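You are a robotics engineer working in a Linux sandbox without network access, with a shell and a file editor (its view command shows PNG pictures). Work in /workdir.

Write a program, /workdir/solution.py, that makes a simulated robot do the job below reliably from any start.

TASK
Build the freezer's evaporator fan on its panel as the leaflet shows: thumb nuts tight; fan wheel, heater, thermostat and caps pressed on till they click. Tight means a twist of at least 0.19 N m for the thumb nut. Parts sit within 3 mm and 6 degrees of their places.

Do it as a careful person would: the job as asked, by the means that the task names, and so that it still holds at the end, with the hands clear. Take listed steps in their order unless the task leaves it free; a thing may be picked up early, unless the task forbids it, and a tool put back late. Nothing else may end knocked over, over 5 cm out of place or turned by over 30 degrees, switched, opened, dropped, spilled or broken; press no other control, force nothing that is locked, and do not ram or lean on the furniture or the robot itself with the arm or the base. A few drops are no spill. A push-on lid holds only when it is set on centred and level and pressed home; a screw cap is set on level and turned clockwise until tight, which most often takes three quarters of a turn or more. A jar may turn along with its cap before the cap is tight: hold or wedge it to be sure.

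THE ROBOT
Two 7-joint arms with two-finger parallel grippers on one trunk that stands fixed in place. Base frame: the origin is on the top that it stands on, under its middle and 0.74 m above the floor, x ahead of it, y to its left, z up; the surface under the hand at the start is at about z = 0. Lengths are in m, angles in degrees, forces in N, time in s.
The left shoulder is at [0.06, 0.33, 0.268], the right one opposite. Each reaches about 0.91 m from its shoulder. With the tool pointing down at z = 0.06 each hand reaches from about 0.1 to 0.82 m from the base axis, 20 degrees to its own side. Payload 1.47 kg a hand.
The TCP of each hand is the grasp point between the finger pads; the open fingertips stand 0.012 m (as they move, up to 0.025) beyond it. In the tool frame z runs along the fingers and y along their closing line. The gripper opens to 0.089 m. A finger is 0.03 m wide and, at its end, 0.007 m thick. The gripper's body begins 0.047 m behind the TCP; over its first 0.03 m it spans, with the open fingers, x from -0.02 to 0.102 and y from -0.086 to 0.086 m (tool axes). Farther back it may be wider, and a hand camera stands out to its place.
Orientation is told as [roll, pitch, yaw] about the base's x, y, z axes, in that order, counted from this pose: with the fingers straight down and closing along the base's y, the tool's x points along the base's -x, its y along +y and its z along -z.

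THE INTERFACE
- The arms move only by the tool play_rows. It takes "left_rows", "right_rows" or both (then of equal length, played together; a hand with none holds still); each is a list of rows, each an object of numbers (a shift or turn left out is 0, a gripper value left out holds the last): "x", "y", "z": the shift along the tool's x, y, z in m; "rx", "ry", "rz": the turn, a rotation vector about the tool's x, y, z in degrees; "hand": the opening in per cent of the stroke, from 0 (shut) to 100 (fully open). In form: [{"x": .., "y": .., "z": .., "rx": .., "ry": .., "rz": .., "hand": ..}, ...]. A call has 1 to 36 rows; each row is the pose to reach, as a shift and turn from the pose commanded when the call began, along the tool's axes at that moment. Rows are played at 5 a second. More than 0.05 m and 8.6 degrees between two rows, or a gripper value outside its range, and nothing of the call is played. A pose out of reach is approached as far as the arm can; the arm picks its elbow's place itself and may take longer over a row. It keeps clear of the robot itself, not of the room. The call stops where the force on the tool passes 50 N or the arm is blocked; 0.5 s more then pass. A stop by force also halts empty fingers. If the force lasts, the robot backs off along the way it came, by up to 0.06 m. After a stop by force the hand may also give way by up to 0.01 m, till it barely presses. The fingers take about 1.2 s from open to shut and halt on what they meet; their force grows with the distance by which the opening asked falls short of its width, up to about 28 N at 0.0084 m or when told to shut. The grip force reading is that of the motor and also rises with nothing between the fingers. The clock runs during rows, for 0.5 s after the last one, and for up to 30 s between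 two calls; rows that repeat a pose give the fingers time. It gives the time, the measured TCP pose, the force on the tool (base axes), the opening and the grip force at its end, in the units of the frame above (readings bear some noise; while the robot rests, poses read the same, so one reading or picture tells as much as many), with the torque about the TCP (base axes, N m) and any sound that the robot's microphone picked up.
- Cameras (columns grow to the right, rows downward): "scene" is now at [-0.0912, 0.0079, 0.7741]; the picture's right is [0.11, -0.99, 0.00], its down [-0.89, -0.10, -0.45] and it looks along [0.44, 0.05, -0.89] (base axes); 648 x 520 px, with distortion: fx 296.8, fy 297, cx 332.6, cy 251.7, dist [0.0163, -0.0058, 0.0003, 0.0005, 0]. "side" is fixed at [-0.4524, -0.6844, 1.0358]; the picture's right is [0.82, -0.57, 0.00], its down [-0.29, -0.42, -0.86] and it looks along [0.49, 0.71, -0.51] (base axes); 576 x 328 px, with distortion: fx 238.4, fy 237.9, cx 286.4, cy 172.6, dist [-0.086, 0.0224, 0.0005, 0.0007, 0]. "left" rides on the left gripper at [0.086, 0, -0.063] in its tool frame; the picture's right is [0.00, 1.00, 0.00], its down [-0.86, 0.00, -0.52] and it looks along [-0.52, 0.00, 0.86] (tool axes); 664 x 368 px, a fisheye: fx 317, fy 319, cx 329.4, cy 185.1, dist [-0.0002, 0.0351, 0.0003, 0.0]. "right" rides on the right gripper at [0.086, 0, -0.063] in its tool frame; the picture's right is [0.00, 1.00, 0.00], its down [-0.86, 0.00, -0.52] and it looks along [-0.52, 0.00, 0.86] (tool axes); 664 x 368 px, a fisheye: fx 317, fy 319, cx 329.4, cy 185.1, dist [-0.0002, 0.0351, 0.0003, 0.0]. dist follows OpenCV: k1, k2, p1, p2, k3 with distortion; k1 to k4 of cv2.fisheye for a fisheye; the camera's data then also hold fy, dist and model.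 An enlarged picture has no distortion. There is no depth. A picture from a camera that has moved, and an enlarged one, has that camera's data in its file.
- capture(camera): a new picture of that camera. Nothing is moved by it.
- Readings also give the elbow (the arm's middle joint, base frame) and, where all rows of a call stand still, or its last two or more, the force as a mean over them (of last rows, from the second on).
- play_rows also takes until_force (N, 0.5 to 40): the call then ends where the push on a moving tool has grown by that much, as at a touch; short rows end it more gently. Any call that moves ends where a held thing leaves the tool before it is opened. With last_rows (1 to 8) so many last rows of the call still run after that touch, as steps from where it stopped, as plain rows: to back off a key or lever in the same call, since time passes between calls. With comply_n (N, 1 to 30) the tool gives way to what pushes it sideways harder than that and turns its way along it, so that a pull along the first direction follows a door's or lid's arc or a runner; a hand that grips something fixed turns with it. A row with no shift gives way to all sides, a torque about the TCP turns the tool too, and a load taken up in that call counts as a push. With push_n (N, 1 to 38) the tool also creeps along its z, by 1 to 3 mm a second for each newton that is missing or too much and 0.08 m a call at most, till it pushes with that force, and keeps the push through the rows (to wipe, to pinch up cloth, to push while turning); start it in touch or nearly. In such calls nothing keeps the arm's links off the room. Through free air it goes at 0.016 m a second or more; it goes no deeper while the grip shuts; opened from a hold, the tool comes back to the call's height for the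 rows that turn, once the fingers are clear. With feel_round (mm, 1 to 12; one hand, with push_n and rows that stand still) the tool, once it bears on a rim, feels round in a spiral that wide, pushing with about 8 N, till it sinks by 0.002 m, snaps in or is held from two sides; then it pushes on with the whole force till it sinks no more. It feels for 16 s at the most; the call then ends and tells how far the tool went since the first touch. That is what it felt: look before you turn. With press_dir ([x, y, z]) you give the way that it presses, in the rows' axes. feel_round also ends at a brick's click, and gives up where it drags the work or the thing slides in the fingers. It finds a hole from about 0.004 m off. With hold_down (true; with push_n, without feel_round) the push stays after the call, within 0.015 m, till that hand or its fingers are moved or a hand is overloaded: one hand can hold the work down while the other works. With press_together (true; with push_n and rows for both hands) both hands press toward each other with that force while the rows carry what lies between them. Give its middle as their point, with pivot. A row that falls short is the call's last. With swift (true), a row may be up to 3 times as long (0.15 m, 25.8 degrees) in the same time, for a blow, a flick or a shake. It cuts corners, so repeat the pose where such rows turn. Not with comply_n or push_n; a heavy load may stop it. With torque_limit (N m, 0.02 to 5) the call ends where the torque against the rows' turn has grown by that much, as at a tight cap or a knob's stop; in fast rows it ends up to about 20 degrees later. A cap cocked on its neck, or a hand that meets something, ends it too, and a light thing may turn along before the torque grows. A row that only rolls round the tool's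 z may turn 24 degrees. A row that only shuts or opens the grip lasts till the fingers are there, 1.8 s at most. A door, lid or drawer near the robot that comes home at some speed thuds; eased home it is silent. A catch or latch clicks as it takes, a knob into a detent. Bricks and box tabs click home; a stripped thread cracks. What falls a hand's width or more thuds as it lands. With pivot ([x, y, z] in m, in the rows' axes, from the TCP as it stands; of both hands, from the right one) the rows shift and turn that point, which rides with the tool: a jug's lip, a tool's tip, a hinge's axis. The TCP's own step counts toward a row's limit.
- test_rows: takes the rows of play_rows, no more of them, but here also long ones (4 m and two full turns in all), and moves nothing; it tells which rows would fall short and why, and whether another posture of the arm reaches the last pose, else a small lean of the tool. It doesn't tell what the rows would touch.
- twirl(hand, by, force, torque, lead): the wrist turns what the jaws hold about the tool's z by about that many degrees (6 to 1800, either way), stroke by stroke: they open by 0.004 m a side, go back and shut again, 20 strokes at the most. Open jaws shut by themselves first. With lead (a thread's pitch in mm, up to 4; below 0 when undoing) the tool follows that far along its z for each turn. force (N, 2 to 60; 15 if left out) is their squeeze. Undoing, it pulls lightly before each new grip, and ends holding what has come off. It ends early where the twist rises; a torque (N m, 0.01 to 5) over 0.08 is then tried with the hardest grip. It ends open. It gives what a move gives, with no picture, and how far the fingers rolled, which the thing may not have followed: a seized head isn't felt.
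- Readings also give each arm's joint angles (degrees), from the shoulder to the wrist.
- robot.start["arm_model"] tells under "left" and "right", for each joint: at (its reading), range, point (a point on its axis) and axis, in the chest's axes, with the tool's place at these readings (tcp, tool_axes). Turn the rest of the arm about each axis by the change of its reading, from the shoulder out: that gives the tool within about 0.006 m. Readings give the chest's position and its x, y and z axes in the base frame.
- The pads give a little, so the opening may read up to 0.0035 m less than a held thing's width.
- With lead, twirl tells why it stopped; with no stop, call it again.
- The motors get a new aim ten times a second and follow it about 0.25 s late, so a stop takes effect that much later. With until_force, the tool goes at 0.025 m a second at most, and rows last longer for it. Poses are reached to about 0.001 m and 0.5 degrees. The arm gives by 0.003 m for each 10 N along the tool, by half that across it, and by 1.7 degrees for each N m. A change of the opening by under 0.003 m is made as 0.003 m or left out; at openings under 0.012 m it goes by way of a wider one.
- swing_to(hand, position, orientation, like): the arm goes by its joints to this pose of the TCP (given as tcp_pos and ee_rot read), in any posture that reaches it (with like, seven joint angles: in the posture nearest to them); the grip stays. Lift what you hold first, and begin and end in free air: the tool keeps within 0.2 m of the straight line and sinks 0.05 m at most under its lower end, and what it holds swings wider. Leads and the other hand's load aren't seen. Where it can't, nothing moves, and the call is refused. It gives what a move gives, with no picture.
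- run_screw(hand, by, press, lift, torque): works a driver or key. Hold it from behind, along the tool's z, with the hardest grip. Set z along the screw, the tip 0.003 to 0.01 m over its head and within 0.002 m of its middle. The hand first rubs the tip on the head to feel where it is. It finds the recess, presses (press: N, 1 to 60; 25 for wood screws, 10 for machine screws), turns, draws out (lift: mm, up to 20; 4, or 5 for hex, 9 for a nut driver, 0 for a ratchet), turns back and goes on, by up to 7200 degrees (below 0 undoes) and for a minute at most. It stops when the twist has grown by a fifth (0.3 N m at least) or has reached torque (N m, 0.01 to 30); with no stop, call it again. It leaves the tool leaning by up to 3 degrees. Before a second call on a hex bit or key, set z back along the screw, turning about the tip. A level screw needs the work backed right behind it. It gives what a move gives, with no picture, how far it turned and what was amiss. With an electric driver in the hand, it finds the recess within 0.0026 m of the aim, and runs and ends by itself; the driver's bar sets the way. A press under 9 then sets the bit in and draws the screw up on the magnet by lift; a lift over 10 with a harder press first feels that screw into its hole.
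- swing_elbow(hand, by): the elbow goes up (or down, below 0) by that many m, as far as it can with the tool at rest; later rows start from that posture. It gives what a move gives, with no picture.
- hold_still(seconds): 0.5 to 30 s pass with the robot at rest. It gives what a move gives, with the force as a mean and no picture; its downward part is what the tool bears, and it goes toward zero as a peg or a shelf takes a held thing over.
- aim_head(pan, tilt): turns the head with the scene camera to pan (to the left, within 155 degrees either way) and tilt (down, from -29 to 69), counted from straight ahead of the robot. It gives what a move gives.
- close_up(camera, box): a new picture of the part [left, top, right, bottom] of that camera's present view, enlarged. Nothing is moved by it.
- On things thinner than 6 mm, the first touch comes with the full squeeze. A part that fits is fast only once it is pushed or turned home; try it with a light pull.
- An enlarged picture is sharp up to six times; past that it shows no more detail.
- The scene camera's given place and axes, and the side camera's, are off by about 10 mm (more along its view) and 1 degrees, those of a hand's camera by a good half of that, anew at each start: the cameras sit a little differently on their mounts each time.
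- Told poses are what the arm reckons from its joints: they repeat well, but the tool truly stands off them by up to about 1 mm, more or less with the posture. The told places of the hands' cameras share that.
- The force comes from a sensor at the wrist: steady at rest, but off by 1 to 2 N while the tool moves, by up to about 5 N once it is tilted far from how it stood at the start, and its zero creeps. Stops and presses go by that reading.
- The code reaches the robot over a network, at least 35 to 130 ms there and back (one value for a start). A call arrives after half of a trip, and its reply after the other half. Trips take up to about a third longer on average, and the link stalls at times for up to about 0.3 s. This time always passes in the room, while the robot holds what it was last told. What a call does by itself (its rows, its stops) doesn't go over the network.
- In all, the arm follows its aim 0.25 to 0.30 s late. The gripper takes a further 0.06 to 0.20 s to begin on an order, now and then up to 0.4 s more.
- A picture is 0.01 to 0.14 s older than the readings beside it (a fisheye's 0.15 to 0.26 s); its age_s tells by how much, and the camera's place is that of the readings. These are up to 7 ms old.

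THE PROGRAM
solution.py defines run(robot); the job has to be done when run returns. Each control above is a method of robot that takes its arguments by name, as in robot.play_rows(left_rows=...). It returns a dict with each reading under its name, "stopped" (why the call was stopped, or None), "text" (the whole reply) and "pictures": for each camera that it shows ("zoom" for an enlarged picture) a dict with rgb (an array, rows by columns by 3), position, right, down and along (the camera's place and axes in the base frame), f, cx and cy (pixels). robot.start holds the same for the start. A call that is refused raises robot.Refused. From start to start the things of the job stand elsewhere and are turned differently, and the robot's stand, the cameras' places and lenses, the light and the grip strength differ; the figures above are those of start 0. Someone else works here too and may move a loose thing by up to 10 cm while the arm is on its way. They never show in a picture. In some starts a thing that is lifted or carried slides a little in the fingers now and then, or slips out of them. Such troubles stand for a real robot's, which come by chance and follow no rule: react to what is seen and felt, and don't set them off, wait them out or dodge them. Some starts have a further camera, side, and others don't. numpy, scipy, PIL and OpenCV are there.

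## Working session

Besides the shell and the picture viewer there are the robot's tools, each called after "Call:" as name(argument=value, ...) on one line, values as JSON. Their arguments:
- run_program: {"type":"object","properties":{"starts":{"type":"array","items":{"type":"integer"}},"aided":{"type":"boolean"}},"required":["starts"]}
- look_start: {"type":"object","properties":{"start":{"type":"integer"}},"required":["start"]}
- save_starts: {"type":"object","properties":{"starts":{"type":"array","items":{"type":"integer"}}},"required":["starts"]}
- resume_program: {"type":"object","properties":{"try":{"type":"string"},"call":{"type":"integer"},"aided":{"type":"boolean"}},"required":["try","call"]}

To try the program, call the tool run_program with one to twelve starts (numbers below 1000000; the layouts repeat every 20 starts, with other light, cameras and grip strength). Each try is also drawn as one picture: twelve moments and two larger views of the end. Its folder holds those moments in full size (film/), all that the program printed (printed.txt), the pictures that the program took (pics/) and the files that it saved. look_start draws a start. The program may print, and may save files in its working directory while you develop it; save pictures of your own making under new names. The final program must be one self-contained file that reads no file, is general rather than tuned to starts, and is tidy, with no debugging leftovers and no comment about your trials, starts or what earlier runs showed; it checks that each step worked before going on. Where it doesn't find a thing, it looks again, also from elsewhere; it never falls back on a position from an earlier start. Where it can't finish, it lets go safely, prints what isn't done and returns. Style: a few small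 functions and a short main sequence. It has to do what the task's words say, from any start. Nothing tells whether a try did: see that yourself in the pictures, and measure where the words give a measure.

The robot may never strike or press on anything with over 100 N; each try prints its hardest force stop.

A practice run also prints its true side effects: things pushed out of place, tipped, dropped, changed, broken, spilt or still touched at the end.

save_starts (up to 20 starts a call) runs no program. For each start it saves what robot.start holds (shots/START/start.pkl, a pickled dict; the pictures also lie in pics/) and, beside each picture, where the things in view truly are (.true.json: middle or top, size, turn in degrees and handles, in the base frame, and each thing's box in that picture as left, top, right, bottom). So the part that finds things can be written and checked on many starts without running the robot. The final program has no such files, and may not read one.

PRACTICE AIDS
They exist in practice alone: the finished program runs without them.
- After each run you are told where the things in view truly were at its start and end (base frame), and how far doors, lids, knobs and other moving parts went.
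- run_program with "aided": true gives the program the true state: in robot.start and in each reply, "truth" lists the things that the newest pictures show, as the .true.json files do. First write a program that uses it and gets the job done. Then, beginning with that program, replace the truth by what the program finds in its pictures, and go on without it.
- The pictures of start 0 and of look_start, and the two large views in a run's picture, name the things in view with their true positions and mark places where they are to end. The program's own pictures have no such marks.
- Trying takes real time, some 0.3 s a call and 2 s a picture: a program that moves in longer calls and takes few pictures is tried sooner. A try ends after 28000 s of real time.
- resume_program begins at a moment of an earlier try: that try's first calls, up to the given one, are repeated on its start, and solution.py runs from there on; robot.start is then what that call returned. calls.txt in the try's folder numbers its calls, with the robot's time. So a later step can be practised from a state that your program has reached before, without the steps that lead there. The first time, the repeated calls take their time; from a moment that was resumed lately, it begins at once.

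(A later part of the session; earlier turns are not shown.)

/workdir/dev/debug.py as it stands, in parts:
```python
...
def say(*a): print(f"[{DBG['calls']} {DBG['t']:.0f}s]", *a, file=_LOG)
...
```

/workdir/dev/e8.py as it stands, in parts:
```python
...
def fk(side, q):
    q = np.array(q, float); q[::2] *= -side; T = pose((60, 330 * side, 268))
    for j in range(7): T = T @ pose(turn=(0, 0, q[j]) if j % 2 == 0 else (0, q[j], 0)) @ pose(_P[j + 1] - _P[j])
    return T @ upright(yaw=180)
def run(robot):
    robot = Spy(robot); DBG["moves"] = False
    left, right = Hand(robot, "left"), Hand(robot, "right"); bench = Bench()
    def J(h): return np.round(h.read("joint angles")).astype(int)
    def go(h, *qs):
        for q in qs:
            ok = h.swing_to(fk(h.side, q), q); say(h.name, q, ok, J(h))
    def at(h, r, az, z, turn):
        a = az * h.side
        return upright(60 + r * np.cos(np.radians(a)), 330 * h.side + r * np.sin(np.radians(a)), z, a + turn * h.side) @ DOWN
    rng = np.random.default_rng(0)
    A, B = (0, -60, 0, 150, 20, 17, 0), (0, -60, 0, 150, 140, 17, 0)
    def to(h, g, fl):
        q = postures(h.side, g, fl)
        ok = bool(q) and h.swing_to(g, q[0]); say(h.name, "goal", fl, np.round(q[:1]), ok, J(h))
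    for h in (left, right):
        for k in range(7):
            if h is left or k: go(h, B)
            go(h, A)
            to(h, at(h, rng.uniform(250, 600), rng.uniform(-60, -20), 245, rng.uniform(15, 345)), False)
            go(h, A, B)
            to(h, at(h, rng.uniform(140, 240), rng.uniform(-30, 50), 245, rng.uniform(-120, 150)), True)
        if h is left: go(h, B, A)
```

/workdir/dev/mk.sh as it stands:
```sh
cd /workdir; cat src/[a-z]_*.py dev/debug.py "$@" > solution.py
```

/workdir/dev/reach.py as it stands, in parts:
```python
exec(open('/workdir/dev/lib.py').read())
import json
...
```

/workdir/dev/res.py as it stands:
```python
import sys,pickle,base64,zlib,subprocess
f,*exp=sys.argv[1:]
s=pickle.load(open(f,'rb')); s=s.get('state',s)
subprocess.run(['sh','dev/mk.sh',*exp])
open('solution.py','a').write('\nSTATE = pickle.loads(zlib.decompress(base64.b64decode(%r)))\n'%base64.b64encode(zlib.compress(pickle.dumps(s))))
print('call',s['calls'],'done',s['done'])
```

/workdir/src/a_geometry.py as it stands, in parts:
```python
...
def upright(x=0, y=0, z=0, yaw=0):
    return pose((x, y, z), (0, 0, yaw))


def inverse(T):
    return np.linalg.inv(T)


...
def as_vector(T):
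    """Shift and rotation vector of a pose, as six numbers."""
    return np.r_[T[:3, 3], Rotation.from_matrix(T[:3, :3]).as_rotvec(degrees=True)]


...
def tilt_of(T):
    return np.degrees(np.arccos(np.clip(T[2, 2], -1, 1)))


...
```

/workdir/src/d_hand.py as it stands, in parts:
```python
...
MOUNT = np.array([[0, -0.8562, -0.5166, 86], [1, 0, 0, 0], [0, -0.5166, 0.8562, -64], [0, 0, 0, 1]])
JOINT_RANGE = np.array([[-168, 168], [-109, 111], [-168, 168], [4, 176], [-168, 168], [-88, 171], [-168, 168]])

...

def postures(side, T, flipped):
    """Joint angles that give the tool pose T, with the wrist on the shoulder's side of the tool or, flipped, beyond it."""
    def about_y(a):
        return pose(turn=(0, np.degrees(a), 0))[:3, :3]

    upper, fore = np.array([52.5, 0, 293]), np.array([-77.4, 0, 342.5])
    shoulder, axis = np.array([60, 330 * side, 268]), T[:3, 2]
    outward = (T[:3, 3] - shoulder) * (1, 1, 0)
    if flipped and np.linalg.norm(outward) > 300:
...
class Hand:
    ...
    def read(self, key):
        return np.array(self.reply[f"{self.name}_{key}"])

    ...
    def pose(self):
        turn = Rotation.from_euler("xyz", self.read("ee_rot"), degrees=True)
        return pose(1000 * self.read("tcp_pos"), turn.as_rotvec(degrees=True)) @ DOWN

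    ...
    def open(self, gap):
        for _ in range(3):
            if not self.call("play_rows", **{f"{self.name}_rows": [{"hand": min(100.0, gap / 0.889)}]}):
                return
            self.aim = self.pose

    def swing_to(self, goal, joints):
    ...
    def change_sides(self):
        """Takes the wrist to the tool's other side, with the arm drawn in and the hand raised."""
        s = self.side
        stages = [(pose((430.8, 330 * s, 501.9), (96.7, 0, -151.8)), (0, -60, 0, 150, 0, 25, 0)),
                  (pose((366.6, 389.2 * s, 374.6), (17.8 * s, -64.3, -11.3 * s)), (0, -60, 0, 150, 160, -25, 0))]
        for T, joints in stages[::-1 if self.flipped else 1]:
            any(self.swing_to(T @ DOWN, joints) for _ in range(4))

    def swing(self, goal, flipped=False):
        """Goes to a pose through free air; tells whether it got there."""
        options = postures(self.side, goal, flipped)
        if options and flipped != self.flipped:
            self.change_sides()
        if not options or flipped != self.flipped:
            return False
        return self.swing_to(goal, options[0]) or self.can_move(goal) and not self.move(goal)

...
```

```bash
cd /workdir; cat > dev/sw.py <<'E'
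exec(open('/workdir/dev/lib.py').read())
s=open('/workdir/dev/e8.py').read(); exec(s[:s.index('def run')])
import re,sys
def nums(t): return np.array([float(x) for x in re.findall(r'-?\d+\.?\d*',t)])
rows=[]
for run in sys.argv[1:]:
    cur={'left':np.array([15,-38,-26,144,163,-72,-8.]),'right':np.array([-45,-44,-1,142,-1,82,-30.])}
    for l in open(f'runs/{run}/log.txt'):
        m=re.match(r'\[\d+ \d+s\] (left|right) (?:goal \w+ )?(.*) (True|False) (\[.*\])',l)
        if not m: continue
        h=m[1]; like=nums(m[2]); J=nums(m[4]); side=1 if h=='left' else -1
        if len(like)==7 and abs(like-cur[h]).max()>12:
            ok=abs(J-like).max()<12
            for tag,q1 in [('OK ' if ok else 'no ',like)]+([('alt',J)] if not ok and abs(J-cur[h]).max()>12 else []):
                Ts=[fk(side,cur[h]+(q1-cur[h])*t) for t in np.linspace(0,1,41)]; P=np.array([T[:3,3] for T in Ts]); t=np.linspace(0,1,41)[:,None]
                d=P[-1]-P[0]; u=np.clip((P-P[0])@d/(d@d),0,1)[:,None]
                tilt=[180-tilt_of(T) for T in Ts]; rv=as_vector(inverse(Ts[0])@Ts[-1])[3:]
                od=max(np.linalg.norm(as_vector(inverse(Ts[0]@pose(turn=rv*k))@T)[3:]) for k,T in zip(t[:,0],Ts))
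                rows.append(f"{h[0]} {tag} seg {np.linalg.norm(P-P[0]-u*d,axis=1).max():4.0f} frac {np.linalg.norm(P-P[0]-t*d,axis=1).max():4.0f} sink {min(P[0,2],P[-1,2])-P[:,2].min():3.0f} tilt {tilt[0]:3.0f} {max(tilt):3.0f} {tilt[-1]:3.0f} od {od:3.0f} turn {np.linalg.norm(rv):3.0f} {cur[h].astype(int).tolist()} {q1.astype(int).tolist()}")
        cur[h]=J
print('\n'.join(sorted(set(rows))))
E
python3 dev/sw.py 019_start3 020_start3 | awk '{k=$1 $2 int($4/8) int($10/5) int($12/5) int($14/20); if(!(k in s)){s[k]=1; print}}'
```

```text
l OK  seg    0 frac    0 sink   0 tilt  74 103 103 od   0 turn 120 [0, -60, 0, 150, 20, 17, 0] [0, -60, 0, 150, 140, 17, 0]
l OK  seg    0 frac    0 sink   0 tilt 103 103  74 od   0 turn 120 [-1, -60, 0, 150, 140, 17, 0] [0, -60, 0, 150, 20, 17, 0]
l OK  seg    2 frac    2 sink   0 tilt   0   1   0 od   1 turn 148 [29, -29, -45, 133, 159, -70, -88] [5, -39, -24, 145, 164, -72, 56]
l OK  seg    5 frac    5 sink   0 tilt  67  74  74 od   0 turn  31 [2, -60, 0, 150, 157, -25, 4] [0, -60, 0, 150, 130, -25, 0]
l OK  seg   16 frac   17 sink   0 tilt 103 103  69 od   1 turn  43 [0, -60, 0, 150, 139, 17, 1] [0, -40, 0, 130, 150, -25, 0]
l OK  seg   21 frac   21 sink   0 tilt  74 103 103 od   2 turn  44 [1, -60, 0, 151, 127, -26, 3] [0, -60, 0, 150, 140, 17, 0]
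l OK  seg   35 frac   37 sink   0 tilt   1  67  67 od   2 turn  67 [15, -38, -26, 144, 163, -72, -8] [0, -60, 0, 150, 160, -25, 0]
l OK  seg   54 frac   59 sink   0 tilt  74  74   1 od  19 turn 149 [65, -52, -17, 126, 109, -54, -102] [45, -31, -38, 136, 160, -70, -6]
l OK  seg   57 frac   61 sink   0 tilt  74  74   0 od  18 turn 154 [67, -53, -18, 127, 107, -55, -100] [32, -36, -28, 142, 163, -71, -3]
l OK  seg   64 frac   68 sink   0 tilt  74  74   0 od 176 turn 130 [68, -53, -18, 126, 107, -56, -101] [20, -40, -23, 146, 165, -72, 85]
l OK  seg   68 frac   75 sink   0 tilt  74  74   1 od   8 turn 107 [64, -52, -17, 126, 109, -53, -102] [28, -28, -45, 133, 159, -70, -89]
l alt seg   54 frac   60 sink   0 tilt   1  74  74 od  18 turn 150 [43, -30, -37, 136, 162, -70, -8] [68, -53, -18, 127, 106, -56, -100]
l alt seg   60 frac   64 sink   0 tilt   0  74  74 od  18 turn 155 [31, -36, -28, 142, 163, -71, -4] [61, -51, -16, 126, 111, -51, -103]
l alt seg   63 frac   68 sink   0 tilt   1  75  75 od 177 turn 130 [18, -39, -22, 145, 166, -72, 83] [70, -54, -18, 126, 106, -57, -100]
l alt seg   69 frac   74 sink   0 tilt   1  74  74 od  17 turn 163 [15, -38, -26, 144, 163, -72, -8] [70, -54, -18, 127, 106, -57, -100]
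l alt seg   77 frac   83 sink   0 tilt   1  74  74 od 177 turn 140 [4, -39, -24, 145, 165, -72, 55] [69, -53, -18, 126, 106, -57, -100]
l no  seg   20 frac   21 sink  10 tilt  74 103 103 od   4 turn 121 [64, -52, -17, 126, 109, -53, -102] [0, -60, 0, 150, 140, 17, 0]
l no  seg   39 frac   43 sink   0 tilt  67  90  90 od   5 turn  84 [2, -60, 0, 150, 157, -25, 4] [0, -60, 0, 150, 80, 0, 0]
l no  seg   59 frac   66 sink   0 tilt  74  74   0 od 176 turn 128 [68, -53, -18, 126, 107, -56, -101] [40, -28, -46, 132, 159, -70, 86]
l no  seg   74 frac   79 sink   0 tilt  73  73   1 od 177 turn  80 [68, -53, -18, 127, 107, -56, -100] [7, -42, -21, 147, 165, -73, 156]
l no  seg   82 frac   88 sink   0 tilt  74  90  69 od  12 turn 109 [1, -60, 0, 151, 127, -26, 3] [0, -60, 0, 150, 30, 25, 0]
l no  seg   93 frac  119 sink   0 tilt  68  90  65 od  20 turn 152 [2, -40, 0, 131, 146, -26, 4] [0, -40, 0, 130, 0, 25, 0]
l no  seg   94 frac   96 sink   2 tilt   1 103 103 od  11 turn 106 [43, -30, -37, 136, 162, -70, -8] [0, -60, 0, 150, 140, 17, 0]
l no  seg   98 frac  100 sink   2 tilt   0 103 103 od   9 turn 107 [31, -36, -28, 142, 163, -71, -4] [0, -60, 0, 150, 140, 17, 0]
l no  seg  101 frac  106 sink   2 tilt   0 103 103 od  24 turn 106 [29, -29, -45, 133, 159, -70, -88] [0, -60, 0, 150, 140, 17, 0]
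l no  seg  106 frac  107 sink   3 tilt   1 103 103 od  20 turn 150 [18, -39, -22, 145, 166, -72, 83] [0, -60, 0, 150, 140, 17, 0]
l no  seg  109 frac  111 sink   3 tilt   1 103 103 od   8 turn 110 [15, -38, -26, 144, 163, -72, -8] [0, -60, 0, 150, 140, 17, 0]
l no  seg  117 frac  120 sink   3 tilt   1 103 103 od  10 turn 143 [4, -39, -24, 145, 165, -72, 55] [0, -60, 0, 150, 140, 17, 0]
l no  seg  135 frac  138 sink   0 tilt  73 103  74 od  30 turn   1 [68, -53, -18, 127, 107, -56, -100] [0, -60, 0, 150, 20, 17, 0]
l no  seg  136 frac  137 sink   0 tilt  74 103  74 od  30 turn   1 [66, -53, -18, 126, 108, -54, -101] [0, -60, 0, 150, 20, 17, 0]
l no  seg  138 frac  141 sink   0 tilt  75 105  74 od  31 turn   1 [70, -54, -18, 126, 106, -57, -100] [0, -60, 0, 150, 20, 17, 0]
l no  seg  181 frac  197 sink   1 tilt   1  88  74 od  43 turn 149 [43, -30, -37, 136, 162, -70, -8] [0, -60, 0, 150, 20, 17, 0]
l no  seg  195 frac  207 sink   1 tilt   1  89  74 od 176 turn 130 [18, -39, -22, 145, 166, -72, 83] [0, -60, 0, 150, 20, 17, 0]
l no  seg  205 frac  212 sink   1 tilt   1  89  74 od  38 turn 162 [15, -38, -26, 144, 163, -72, -8] [0, -60, 0, 150, 20, 17, 0]
l no  seg  213 frac  214 sink   1 tilt   0  88  74 od  41 turn 106 [29, -29, -45, 133, 159, -70, -88] [0, -60, 0, 150, 20, 17, 0]
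l no  seg  220 frac  223 sink   1 tilt   1  89  74 od 178 turn 140 [4, -39, -24, 145, 165, -72, 55] [0, -60, 0, 150, 20, 17, 0]
l no  seg  258 frac  273 sink   0 tilt  74  95   0 od  70 turn 122 [68, -53, -18, 127, 106, -56, -100] [24, -10, 0, 125, 0, 65, 143]
l no  seg  270 frac  275 sink   0 tilt  74  96   0 od 179 turn 153 [69, -53, -18, 126, 106, -57, -100] [43, -23, 0, 137, 0, 66, -156]
l no  seg  276 frac  282 sink   0 tilt  74  96   0 od  54 turn  80 [66, -53, -18, 126, 108, -54, -101] [31, -2, 0, 116, 0, 66, 14]
l no  seg  292 frac  293 sink   0 tilt  74  96   0 od 177 turn 180 [66, -53, -18, 126, 108, -55, -101] [44, 3, 0, 110, 0, 67, -120]
l no  seg  292 frac  293 sink   0 tilt  75  97   1 od  77 turn 122 [70, -54, -18, 126, 106, -57, -100] [45, -1, 0, 116, 0, 66, 164]
l no  seg  428 frac  428 sink   0 tilt   0  73   0 od  73 turn  80 [29, -29, -45, 133, 159, -70, -88] [59, 15, 0, 95, 0, 70, 76]
r OK  seg    0 frac    0 sink   0 tilt  74 103 103 od   0 turn 120 [0, -60, 0, 150, 20, 17, 0] [0, -60, 0, 150, 140, 17, 0]
r OK  seg    0 frac    0 sink   0 tilt 103 103  74 od   0 turn 120 [-1, -60, 1, 150, 140, 17, 1] [0, -60, 0, 150, 20, 17, 0]
r OK  seg    4 frac    4 sink   0 tilt  67  74  74 od   0 turn  30 [2, -60, 1, 150, 156, -25, 5] [0, -60, 0, 150, 130, -25, 0]
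r OK  seg   15 frac   17 sink   0 tilt 103 103  69 od   1 turn  43 [0, -60, 0, 150, 140, 17, 1] [0, -40, 0, 130, 150, -25, 0]
r OK  seg   20 frac   20 sink   0 tilt  74 103 103 od   1 turn  43 [1, -60, 0, 151, 128, -25, 2] [0, -60, 0, 150, 140, 17, 0]
r OK  seg   36 frac   36 sink   0 tilt  65  90  90 od   5 turn  82 [0, -60, 0, 150, 1, 25, 0] [0, -60, 0, 150, 80, 0, 0]
r OK  seg   36 frac   36 sink   0 tilt  90  90  65 od   4 turn  83 [0, -60, 0, 150, 78, 0, 2] [0, -60, 0, 150, 0, 25, 0]
r OK  seg   43 frac   45 sink   0 tilt  90  90  67 od   4 turn  83 [1, -60, 0, 150, 79, -1, 1] [0, -60, 0, 150, 160, -25, 0]
r OK  seg   56 frac   60 sink   0 tilt  75  75   0 od 176 turn 112 [69, -54, -18, 127, 106, -56, -100] [39, -34, -32, 140, 162, -71, 122]
r OK  seg   63 frac   64 sink   0 tilt   0  65  65 od  11 turn  67 [-45, -44, -1, 142, -1, 82, -30] [0, -60, 0, 150, 0, 25, 0]
r OK  seg   68 frac   69 sink   0 tilt  74  74   0 od   5 turn 116 [0, -60, 0, 150, 20, 17, 0] [46, -3, 0, 117, 0, 66, -36]
r OK  seg   70 frac   70 sink   0 tilt   0  74  74 od  12 turn  74 [-45, -44, -1, 142, -1, 82, -30] [0, -60, 0, 150, 20, 17, 0]
r OK  seg   76 frac   82 sink   0 tilt  74  74   1 od   9 turn 119 [68, -53, -18, 126, 107, -56, -100] [6, -38, -26, 144, 164, -72, -74]
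r OK  seg   83 frac   88 sink   0 tilt  75  90  69 od  12 turn 108 [2, -60, 0, 150, 127, -26, 3] [0, -60, 0, 150, 30, 25, 0]
r OK  seg   83 frac   89 sink   0 tilt  74  90  69 od  12 turn 108 [2, -60, 0, 150, 128, -26, 2] [0, -60, 0, 150, 30, 25, 0]
r OK  seg   84 frac   89 sink   0 tilt  69  90  74 od  12 turn 109 [0, -60, 0, 150, 30, 25, 0] [0, -60, 0, 150, 130, -25, 0]
r OK  seg   93 frac  119 sink   0 tilt  67  90  65 od  20 turn 152 [2, -40, 0, 131, 147, -26, 3] [0, -40, 0, 130, 0, 25, 0]
r OK  seg   99 frac  119 sink   0 tilt  65  90  69 od  19 turn 153 [0, -40, 0, 130, 0, 25, 0] [0, -40, 0, 130, 150, -25, 0]
r OK  seg  236 frac  267 sink   0 tilt  75  97   0 od  50 turn 107 [69, -54, -18, 126, 106, -57, -100] [22, -30, 0, 142, 0, 68, -45]
r OK  seg  255 frac  276 sink   0 tilt  75  97   0 od  53 turn  82 [69, -54, -18, 126, 106, -57, -100] [22, -13, 0, 128, 0, 65, 0]
r OK  seg  281 frac  281 sink   0 tilt  74  96   1 od 178 turn 163 [69, -54, -18, 127, 106, -57, -100] [52, -16, 0, 130, 0, 65, -135]
r OK  seg  281 frac  283 sink   0 tilt  74  96   0 od  52 turn 108 [69, -54, -18, 127, 106, -57, -99] [54, -20, 0, 134, 0, 66, -16]
r OK  seg  311 frac  433 sink   0 tilt  74 141   0 od 180 turn 148 [-32, -41, 1, 124, -122, -43, 140] [59, -33, -34, 139, 161, -70, 91]
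r OK  seg  328 frac  328 sink   0 tilt  74  98   0 od  66 turn  78 [69, -54, -18, 127, 106, -57, -100] [42, 22, 0, 86, 0, 72, 85]
r OK  seg  397 frac  485 sink   0 tilt  74 160   0 od 121 turn  86 [-75, -47, 19, 128, -96, -70, 125] [71, -30, -40, 135, 160, -70, -76]
r OK  seg  400 frac  490 sink   0 tilt  74 160   1 od 179 turn 164 [-76, -47, 19, 128, -96, -70, 125] [74, -29, -43, 133, 159, -70, 78]
r OK  seg  432 frac  469 sink   0 tilt  74 161   1 od 180 turn  85 [-76, -47, 19, 128, -96, -70, 125] [23, -40, -23, 146, 165, -73, 160]
r alt seg  126 frac  263 sink   0 tilt   0  96  74 od  61 turn 106 [22, -30, 0, 142, 0, 68, -45] [-76, -47, 19, 128, -96, -70, 125]
r alt seg  158 frac  235 sink   0 tilt   0  89  74 od  48 turn  81 [22, -13, 0, 128, 0, 65, 0] [-33, -41, 1, 124, -121, -44, 139]
r alt seg  164 frac  285 sink   0 tilt   1  95  74 od  55 turn 109 [52, -20, 2, 135, 0, 66, -17] [-75, -47, 19, 128, -96, -70, 125]
r alt seg  175 frac  250 sink   0 tilt   1  89  74 od 176 turn 163 [50, -16, 2, 130, 0, 65, -135] [-32, -41, 1, 124, -122, -43, 140]
r alt seg  194 frac  311 sink   0 tilt   0  96  74 od  57 turn 116 [43, -3, 3, 117, 0, 66, -36] [-76, -47, 19, 128, -96, -70, 125]
r alt seg  278 frac  347 sink   0 tilt   0 135 103 od 176 turn 117 [71, -30, -40, 135, 160, -70, -76] [-52, -41, 14, 157, -52, -68, -166]
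r alt seg  285 frac  287 sink   0 tilt 103 144  74 od 179 turn 121 [-52, -41, 14, 157, -52, -68, -166] [69, -54, -18, 127, 106, -57, -100]
r alt seg  285 frac  353 sink   0 tilt   0 135 103 od 180 turn 127 [70, -27, -41, 133, 161, -69, 76] [-52, -42, 13, 157, -53, -68, -166]
r alt seg  288 frac  290 sink   0 tilt 103 145  75 od 179 turn 120 [-53, -42, 14, 157, -52, -68, -166] [69, -54, -18, 126, 106, -57, -100]
r alt seg  297 frac  347 sink   0 tilt   0 136 103 od 180 turn 137 [60, -33, -34, 139, 161, -70, 92] [-53, -42, 14, 157, -53, -69, -166]
r alt seg  325 frac  326 sink   0 tilt   0  98  75 od  66 turn  79 [41, 22, 0, 86, 0, 72, 85] [69, -54, -18, 127, 106, -56, -100]
r alt seg  346 frac  352 sink   0 tilt   0 136 103 od 177 turn 167 [19, -39, -21, 146, 166, -72, 157] [-53, -42, 14, 157, -52, -68, -166]
r alt seg  364 frac  364 sink   0 tilt   1 136 104 od 177 turn 105 [7, -38, -26, 144, 163, -72, -73] [-51, -42, 13, 157, -52, -68, -167]
r alt seg  405 frac  406 sink   0 tilt  74 152  74 od  78 turn   0 [-33, -41, 1, 124, -121, -44, 139] [69, -54, -18, 127, 106, -57, -100]
r no  seg   22 frac   22 sink  11 tilt  74 103 103 od   4 turn 119 [68, -53, -18, 126, 107, -56, -100] [0, -60, 0, 150, 140, 17, 0]
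r no  seg   23 frac   23 sink  12 tilt  75 103 103 od   4 turn 120 [69, -54, -18, 127, 106, -56, -100] [0, -60, 0, 150, 140, 17, 0]
r no  seg   46 frac   49 sink   0 tilt   0  74  74 od   4 turn  82 [22, -13, 0, 128, 0, 65, 0] [0, -60, 0, 150, 20, 17, 0]
r no  seg   54 frac   57 sink   0 tilt   0  74  74 od   5 turn 106 [22, -30, 0, 142, 0, 68, -45] [0, -60, 0, 150, 20, 17, 0]
r no  seg   68 frac   69 sink   0 tilt   0  74  74 od   5 turn 116 [43, -3, 3, 117, 0, 66, -36] [0, -60, 0, 150, 20, 17, 0]
r no  seg   76 frac   78 sink   0 tilt   1  74  74 od 177 turn 163 [50, -16, 2, 130, 0, 65, -135] [0, -60, 0, 150, 20, 17, 0]
r no  seg   79 frac   80 sink   0 tilt   0  74  74 od  21 turn  79 [41, 22, 0, 86, 0, 72, 85] [0, -60, 0, 150, 20, 17, 0]
r no  seg   82 frac   85 sink   0 tilt   1  74  74 od   7 turn 109 [52, -20, 2, 135, 0, 66, -17] [0, -60, 0, 150, 20, 17, 0]
r no  seg   89 frac   92 sink   2 tilt   0 103 103 od  29 turn 127 [70, -27, -41, 133, 161, -69, 76] [0, -60, 0, 150, 140, 17, 0]
r no  seg   96 frac   97 sink   0 tilt 103 106  74 od 178 turn 121 [-52, -41, 14, 157, -52, -68, -166] [0, -60, 0, 150, 20, 17, 0]
r no  seg  106 frac  108 sink   3 tilt   0 103 103 od 175 turn 166 [19, -39, -21, 146, 166, -72, 157] [0, -60, 0, 150, 140, 17, 0]
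r no  seg  115 frac  118 sink   3 tilt   1 103 103 od  23 turn 104 [7, -38, -26, 144, 163, -72, -73] [0, -60, 0, 150, 140, 17, 0]
r no  seg  137 frac  138 sink   0 tilt  74 104  74 od  30 turn   1 [69, -53, -18, 127, 106, -57, -100] [0, -60, 0, 150, 20, 17, 0]
r no  seg  150 frac  151 sink   0 tilt  74 102  74 od  30 turn   0 [-33, -41, 1, 124, -121, -44, 139] [0, -60, 0, 150, 20, 17, 0]
r no  seg  236 frac  264 sink   0 tilt  74  97   1 od  67 turn  88 [69, -53, -18, 127, 106, -57, -100] [27, -40, 0, 148, 0, 71, 95]
r no  seg  237 frac  237 sink   1 tilt  74 113 103 od  41 turn 120 [-32, -41, 1, 124, -122, -43, 140] [0, -60, 0, 150, 140, 17, 0]
r no  seg  308 frac  309 sink   4 tilt  74 131 103 od  66 turn 120 [-75, -47, 19, 128, -96, -70, 125] [0, -60, 0, 150, 140, 17, 0]
```

```bash
cd /workdir; python3 - <<'E'
s=open('dev/e8.py').read()
s=s[:s.index('    A, B = (0, -60')]+'''    chain = [(0, -60, 0, 150, a, b, 0) for a, b in ((0, 40), (50, 20), (100, 17), (145, 10), (160, -30))]
    def go(h, *qs):
        res = []
        for q in qs:
            ok = h.swing_to(fk(h.side, q), q); res.append("ok" if abs(J(h) - q).max() < 10 else ("ALT", J(h)) if ok else "REF")
        say(h.name, *res)
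    def to(h, g, fl):
        q = postures(h.side, g, fl)
        ok = bool(q) and h.swing_to(g, q[0]); say(h.name, "goal", fl, ok and abs(J(h) - q[0]).max() < 10 or (np.round(q[:1]), J(h)))
    for h in (left, right):
        for k in range(6):
            if h is left or k: go(h, *chain[::-1])
            to(h, at(h, rng.uniform(250, 600), rng.uniform(-60, -20), 245, rng.uniform(15, 345)), False)
            go(h, *chain)
            to(h, at(h, rng.uniform(140, 240), rng.uniform(-30, 50), 245, rng.uniform(-120, 150)), True)
'''
open('dev/e8.py','w').write(s)
E
sh dev/mk.sh dev/e8.py
```

```text
(no output)
```

Call:
resume_program(try="018_start3", call=259)

```text
start 3: the program ran to its end; ended at 861 s after 139 calls; force stops 0; side effects: fan nut is still touched; picture: runs/021_start3/film.png
truly, at the start (base frame, m): fan panel middle [0.294, 0.031, 0.073], turned -87.0 degrees; motor bush middle [0.312, 0.434, 0.011], turned -81.0 degrees; motor bush middle [0.321, 0.377, 0.011], turned -81.0 degrees; fan motor middle [0.367, 0.298, 0.053], turned -81.0 degrees; long spacer middle [0.371, 0.445, 0.032], turned -81.0 degrees; long spacer middle [0.379, 0.39, 0.032], turned -81.0 degrees; motor strap middle [0.221, 0.301, 0.009], turned -81.0 degrees; fan guard middle [0.376, -0.24, 0.012], turned -90.0 degrees; red grommet middle [0.251, -0.379, 0.01], turned -62.0 degrees; red grommet middle [0.238, -0.332, 0.01], turned -115.0 degrees; red grommet middle [0.221, -0.298, 0.01], turned -90.0 degrees; red grommet middle [0.184, -0.296, 0.01], turned 157.0 degrees; thumb nut middle [0.255, 0.422, 0.011], turned -81.0 degrees; thumb nut middle [0.2, 0.414, 0.011], turned -81.0 degrees; evaporator fan wheel middle [0.22, -0.214,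 0.019], turned -90.0 degrees; push cap middle [0.271, 0.339, 0.014], turned -81.0 degrees
truly, at the end (base frame, m): fan panel middle [0.294, 0.031, 0.073], turned -87.0 degrees; motor bush middle [0.291, 0.086, 0.019], turned 176.0 degrees; motor bush middle [0.291, 0.086, 0.061], turned -169.0 degrees; fan motor middle [0.305, 0.087, 0.063], turned -86.0 degrees; long spacer middle [0.288, 0.133, 0.04], turned -154.0 degrees; long spacer middle [0.294, 0.041, 0.04], turned -79.0 degrees; motor strap middle [0.291, 0.087, 0.073], turned -87.0 degrees; fan guard middle [0.376, -0.24, 0.012], turned -90.0 degrees; red grommet middle [0.251, -0.379, 0.01], turned -62.0 degrees; red grommet middle [0.238, -0.332, 0.01], turned -115.0 degrees; red grommet middle [0.221, -0.298, 0.01], turned -90.0 degrees; red grommet middle [0.184, -0.296, 0.01], turned 157.0 degrees; thumb nut middle [0.288, 0.132, 0.084], turned -30.0 degrees; thumb nut middle [0.266, 0.374, 0.224], turned -91.0 degrees; evaporator fan wheel middle [0.22, -0.214, 0.019], turned -90.0 degrees; push cap middle [0.27, 0.339, 0.014], turned -81.0 degrees
```

```bash
cd /workdir; grep -v REFUSED runs/021_start3/log.txt | cut -c1-170 | sed 's/array//g'
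```

```text
[5 576s] left ok ok ok ok ok
[6 580s] left goal False True
[11 591s] left ok ok ok ok ok
[12 595s] left goal True True
[17 606s] left ok ok ok ok ok
[18 608s] left goal False True
[23 617s] left ok ok ok ok ok
[24 620s] left goal True True
[29 630s] left ok ok ok ok ok
[30 632s] left goal False True
[35 642s] left ok ok ok ok ok
[36 644s] left goal True True
[41 653s] left ok ok ok ok ok
[42 657s] left goal False True
[47 668s] left ok ok ok ok ok
[48 671s] left goal True True
[53 680s] left ok ok ok ok ok
[54 684s] left goal False (([[ 45.,  -1.,   0., 116.,   0.,  66., 164.]]), ([ 27,  -2,  17, 116,   1,  66, 164]))
[59 696s] left ok ok ok ok ok
[60 698s] left goal True True
[65 708s] left ok ok ok ok ok
[66 712s] left goal False True
[71 722s] left ok ok ok ok ok
[72 724s] left goal True True
[73 728s] right goal False True
[78 739s] right ok ok ok ok ok
[79 741s] right goal True True
[84 750s] right ok ok ok ok ok
[85 752s] right goal False True
[90 761s] right ok ok ok ok ok
[91 763s] right goal True True
[96 772s] right ok ok ok ok ok
[97 775s] right goal False True
[102 785s] right ok ok ok ok ok
[103 787s] right goal True True
[108 797s] right ok ok ok ok ok
[109 799s] right goal False True
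[114 808s] right ok ok ok ok ok
[115 810s] right goal True True
[120 820s] right ok ok ok ok ok
[121 824s] right goal False True
[126 834s] right ok ok ok ok ok
[127 837s] right goal True True
[132 847s] right ok ok ok ok ok
[133 848s] right goal False True
[138 857s] right ok ok ok ok ok
[139 861s] right goal True True
```

```bash
cd /workdir; python3 - <<'E'
p='src/d_hand.py'; s=open(p).read()
a=s.index('        s = self.side\n        stages'); b=s.index('    def swing(self')
s=s[:a]+'''        for roll, pitch in WRIST_STAGES[::-1 if self.flipped else 1]:
            joints = (0, -60, 0, 150, roll, pitch, 0)
            self.swing_to(tool_pose(self.side, joints), joints)

'''+s[b:]
s=s.replace('''def postures(side, T, flipped):''','''def tool_pose(side, joints):
    T = pose((60, 330 * side, 268))
    for k, (angle, link) in enumerate(zip(joints, LINKS)):
        T = T @ pose(turn=(0, angle, 0) if k % 2 else (0, 0, -side * angle)) @ pose(link)
    return T @ upright(yaw=180)


def postures(side, T, flipped):''')
s=s.replace('''JOINT_RANGE =''','''LINKS = [(0, 0, 0), (0, 0, 0), (52.5, 0, 293), (-77.4, 0, 342.5), (0, 0, 0), (0, 0, 0), (0, 0, 0)]
WRIST_STAGES = [(0, 40), (50, 20), (100, 17), (145, 10), (160, -30)]
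JOINT_RANGE =''')
s=s.replace("LINKS = [(0, 0, 0), (0, 0, 0), (52.5, 0, 293), (-77.4, 0, 342.5), (0, 0, 0), (0, 0, 0), (0, 0, 0)]","LINKS = [(0, 0, 0), (0, 0, 293), (52.5, 0, 0), (-77.4, 0, 342.5), (0, 0, 0), (-76, 0, 97), (0, 0, 149.8)]")
open(p,'w').write(s)
E
python3 - <<'E'
exec(open('/workdir/dev/lib.py').read())
s=open('/workdir/dev/e8.py').read(); exec(s[:s.index('def run')])
q=[14,-38,-26,144,164,-72,-10]
print(abs(fk(1,q)-tool_pose(1,q)).max(),abs(fk(-1,q)-tool_pose(-1,q)).max())
E
python3 dev/res.py runs/016_start3/s_7.pkl dev/e5.py
```

```text
5.684341886080802e-14 5.684341886080802e-14
call 248 done 7
```

Call:
resume_program(try="016_start3", call=248)

```text
start 3: the program ran to its end; ended at 1011 s after 199 calls; force stops 0; side effects: fan grommet is still touched; picture: runs/022_start3/film.png
truly, at the start (base frame, m): fan panel middle [0.294, 0.031, 0.073], turned -87.0 degrees; motor bush middle [0.312, 0.434, 0.011], turned -81.0 degrees; motor bush middle [0.321, 0.377, 0.011], turned -81.0 degrees; fan motor middle [0.367, 0.298, 0.053], turned -81.0 degrees; long spacer middle [0.371, 0.445, 0.032], turned -81.0 degrees; long spacer middle [0.379, 0.39, 0.032], turned -81.0 degrees; motor strap middle [0.221, 0.301, 0.009], turned -81.0 degrees; fan guard middle [0.376, -0.24, 0.012], turned -90.0 degrees; red grommet middle [0.251, -0.379, 0.01], turned -62.0 degrees; red grommet middle [0.238, -0.332, 0.01], turned -115.0 degrees; red grommet middle [0.221, -0.298, 0.01], turned -90.0 degrees; red grommet middle [0.184, -0.296, 0.01], turned 157.0 degrees; thumb nut middle [0.255, 0.422, 0.011], turned -81.0 degrees; thumb nut middle [0.2, 0.414, 0.011], turned -81.0 degrees; evaporator fan wheel middle [0.22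, -0.214, 0.019], turned -90.0 degrees; push cap middle [0.271, 0.339, 0.014], turned -81.0 degrees
truly, at the end (base frame, m): fan panel middle [0.294, 0.031, 0.073], turned -87.0 degrees; motor bush middle [0.291, 0.087, 0.061], turned -170.0 degrees; fan motor middle [0.305, 0.088, 0.063], turned -87.0 degrees; long spacer middle [0.289, 0.133, 0.04], turned -154.0 degrees; long spacer middle [0.294, 0.041, 0.04], turned -79.0 degrees; motor strap middle [0.291, 0.087, 0.073], turned -86.0 degrees; fan guard middle [0.376, -0.24, 0.012], turned -90.0 degrees; red grommet middle [0.251, -0.379, 0.01], turned -62.0 degrees; red grommet middle [0.238, -0.332, 0.01], turned -115.0 degrees; red grommet middle [0.221, -0.298, 0.01], turned -90.0 degrees; red grommet middle [0.223, 0.147, 0.138], turned -92.0 degrees; thumb nut middle [0.288, 0.132, 0.084], turned -30.0 degrees; thumb nut middle [0.294, 0.04, 0.084], turned -122.0 degrees; evaporator fan wheel middle [0.291, 0.087, 0.108], turned 92.0 degrees; push cap middle [0.27, 0.339, 0.014], turned -81.0 degrees; push cap middle [0.276, 0.294, 0.014], turned -82.0 degrees
```

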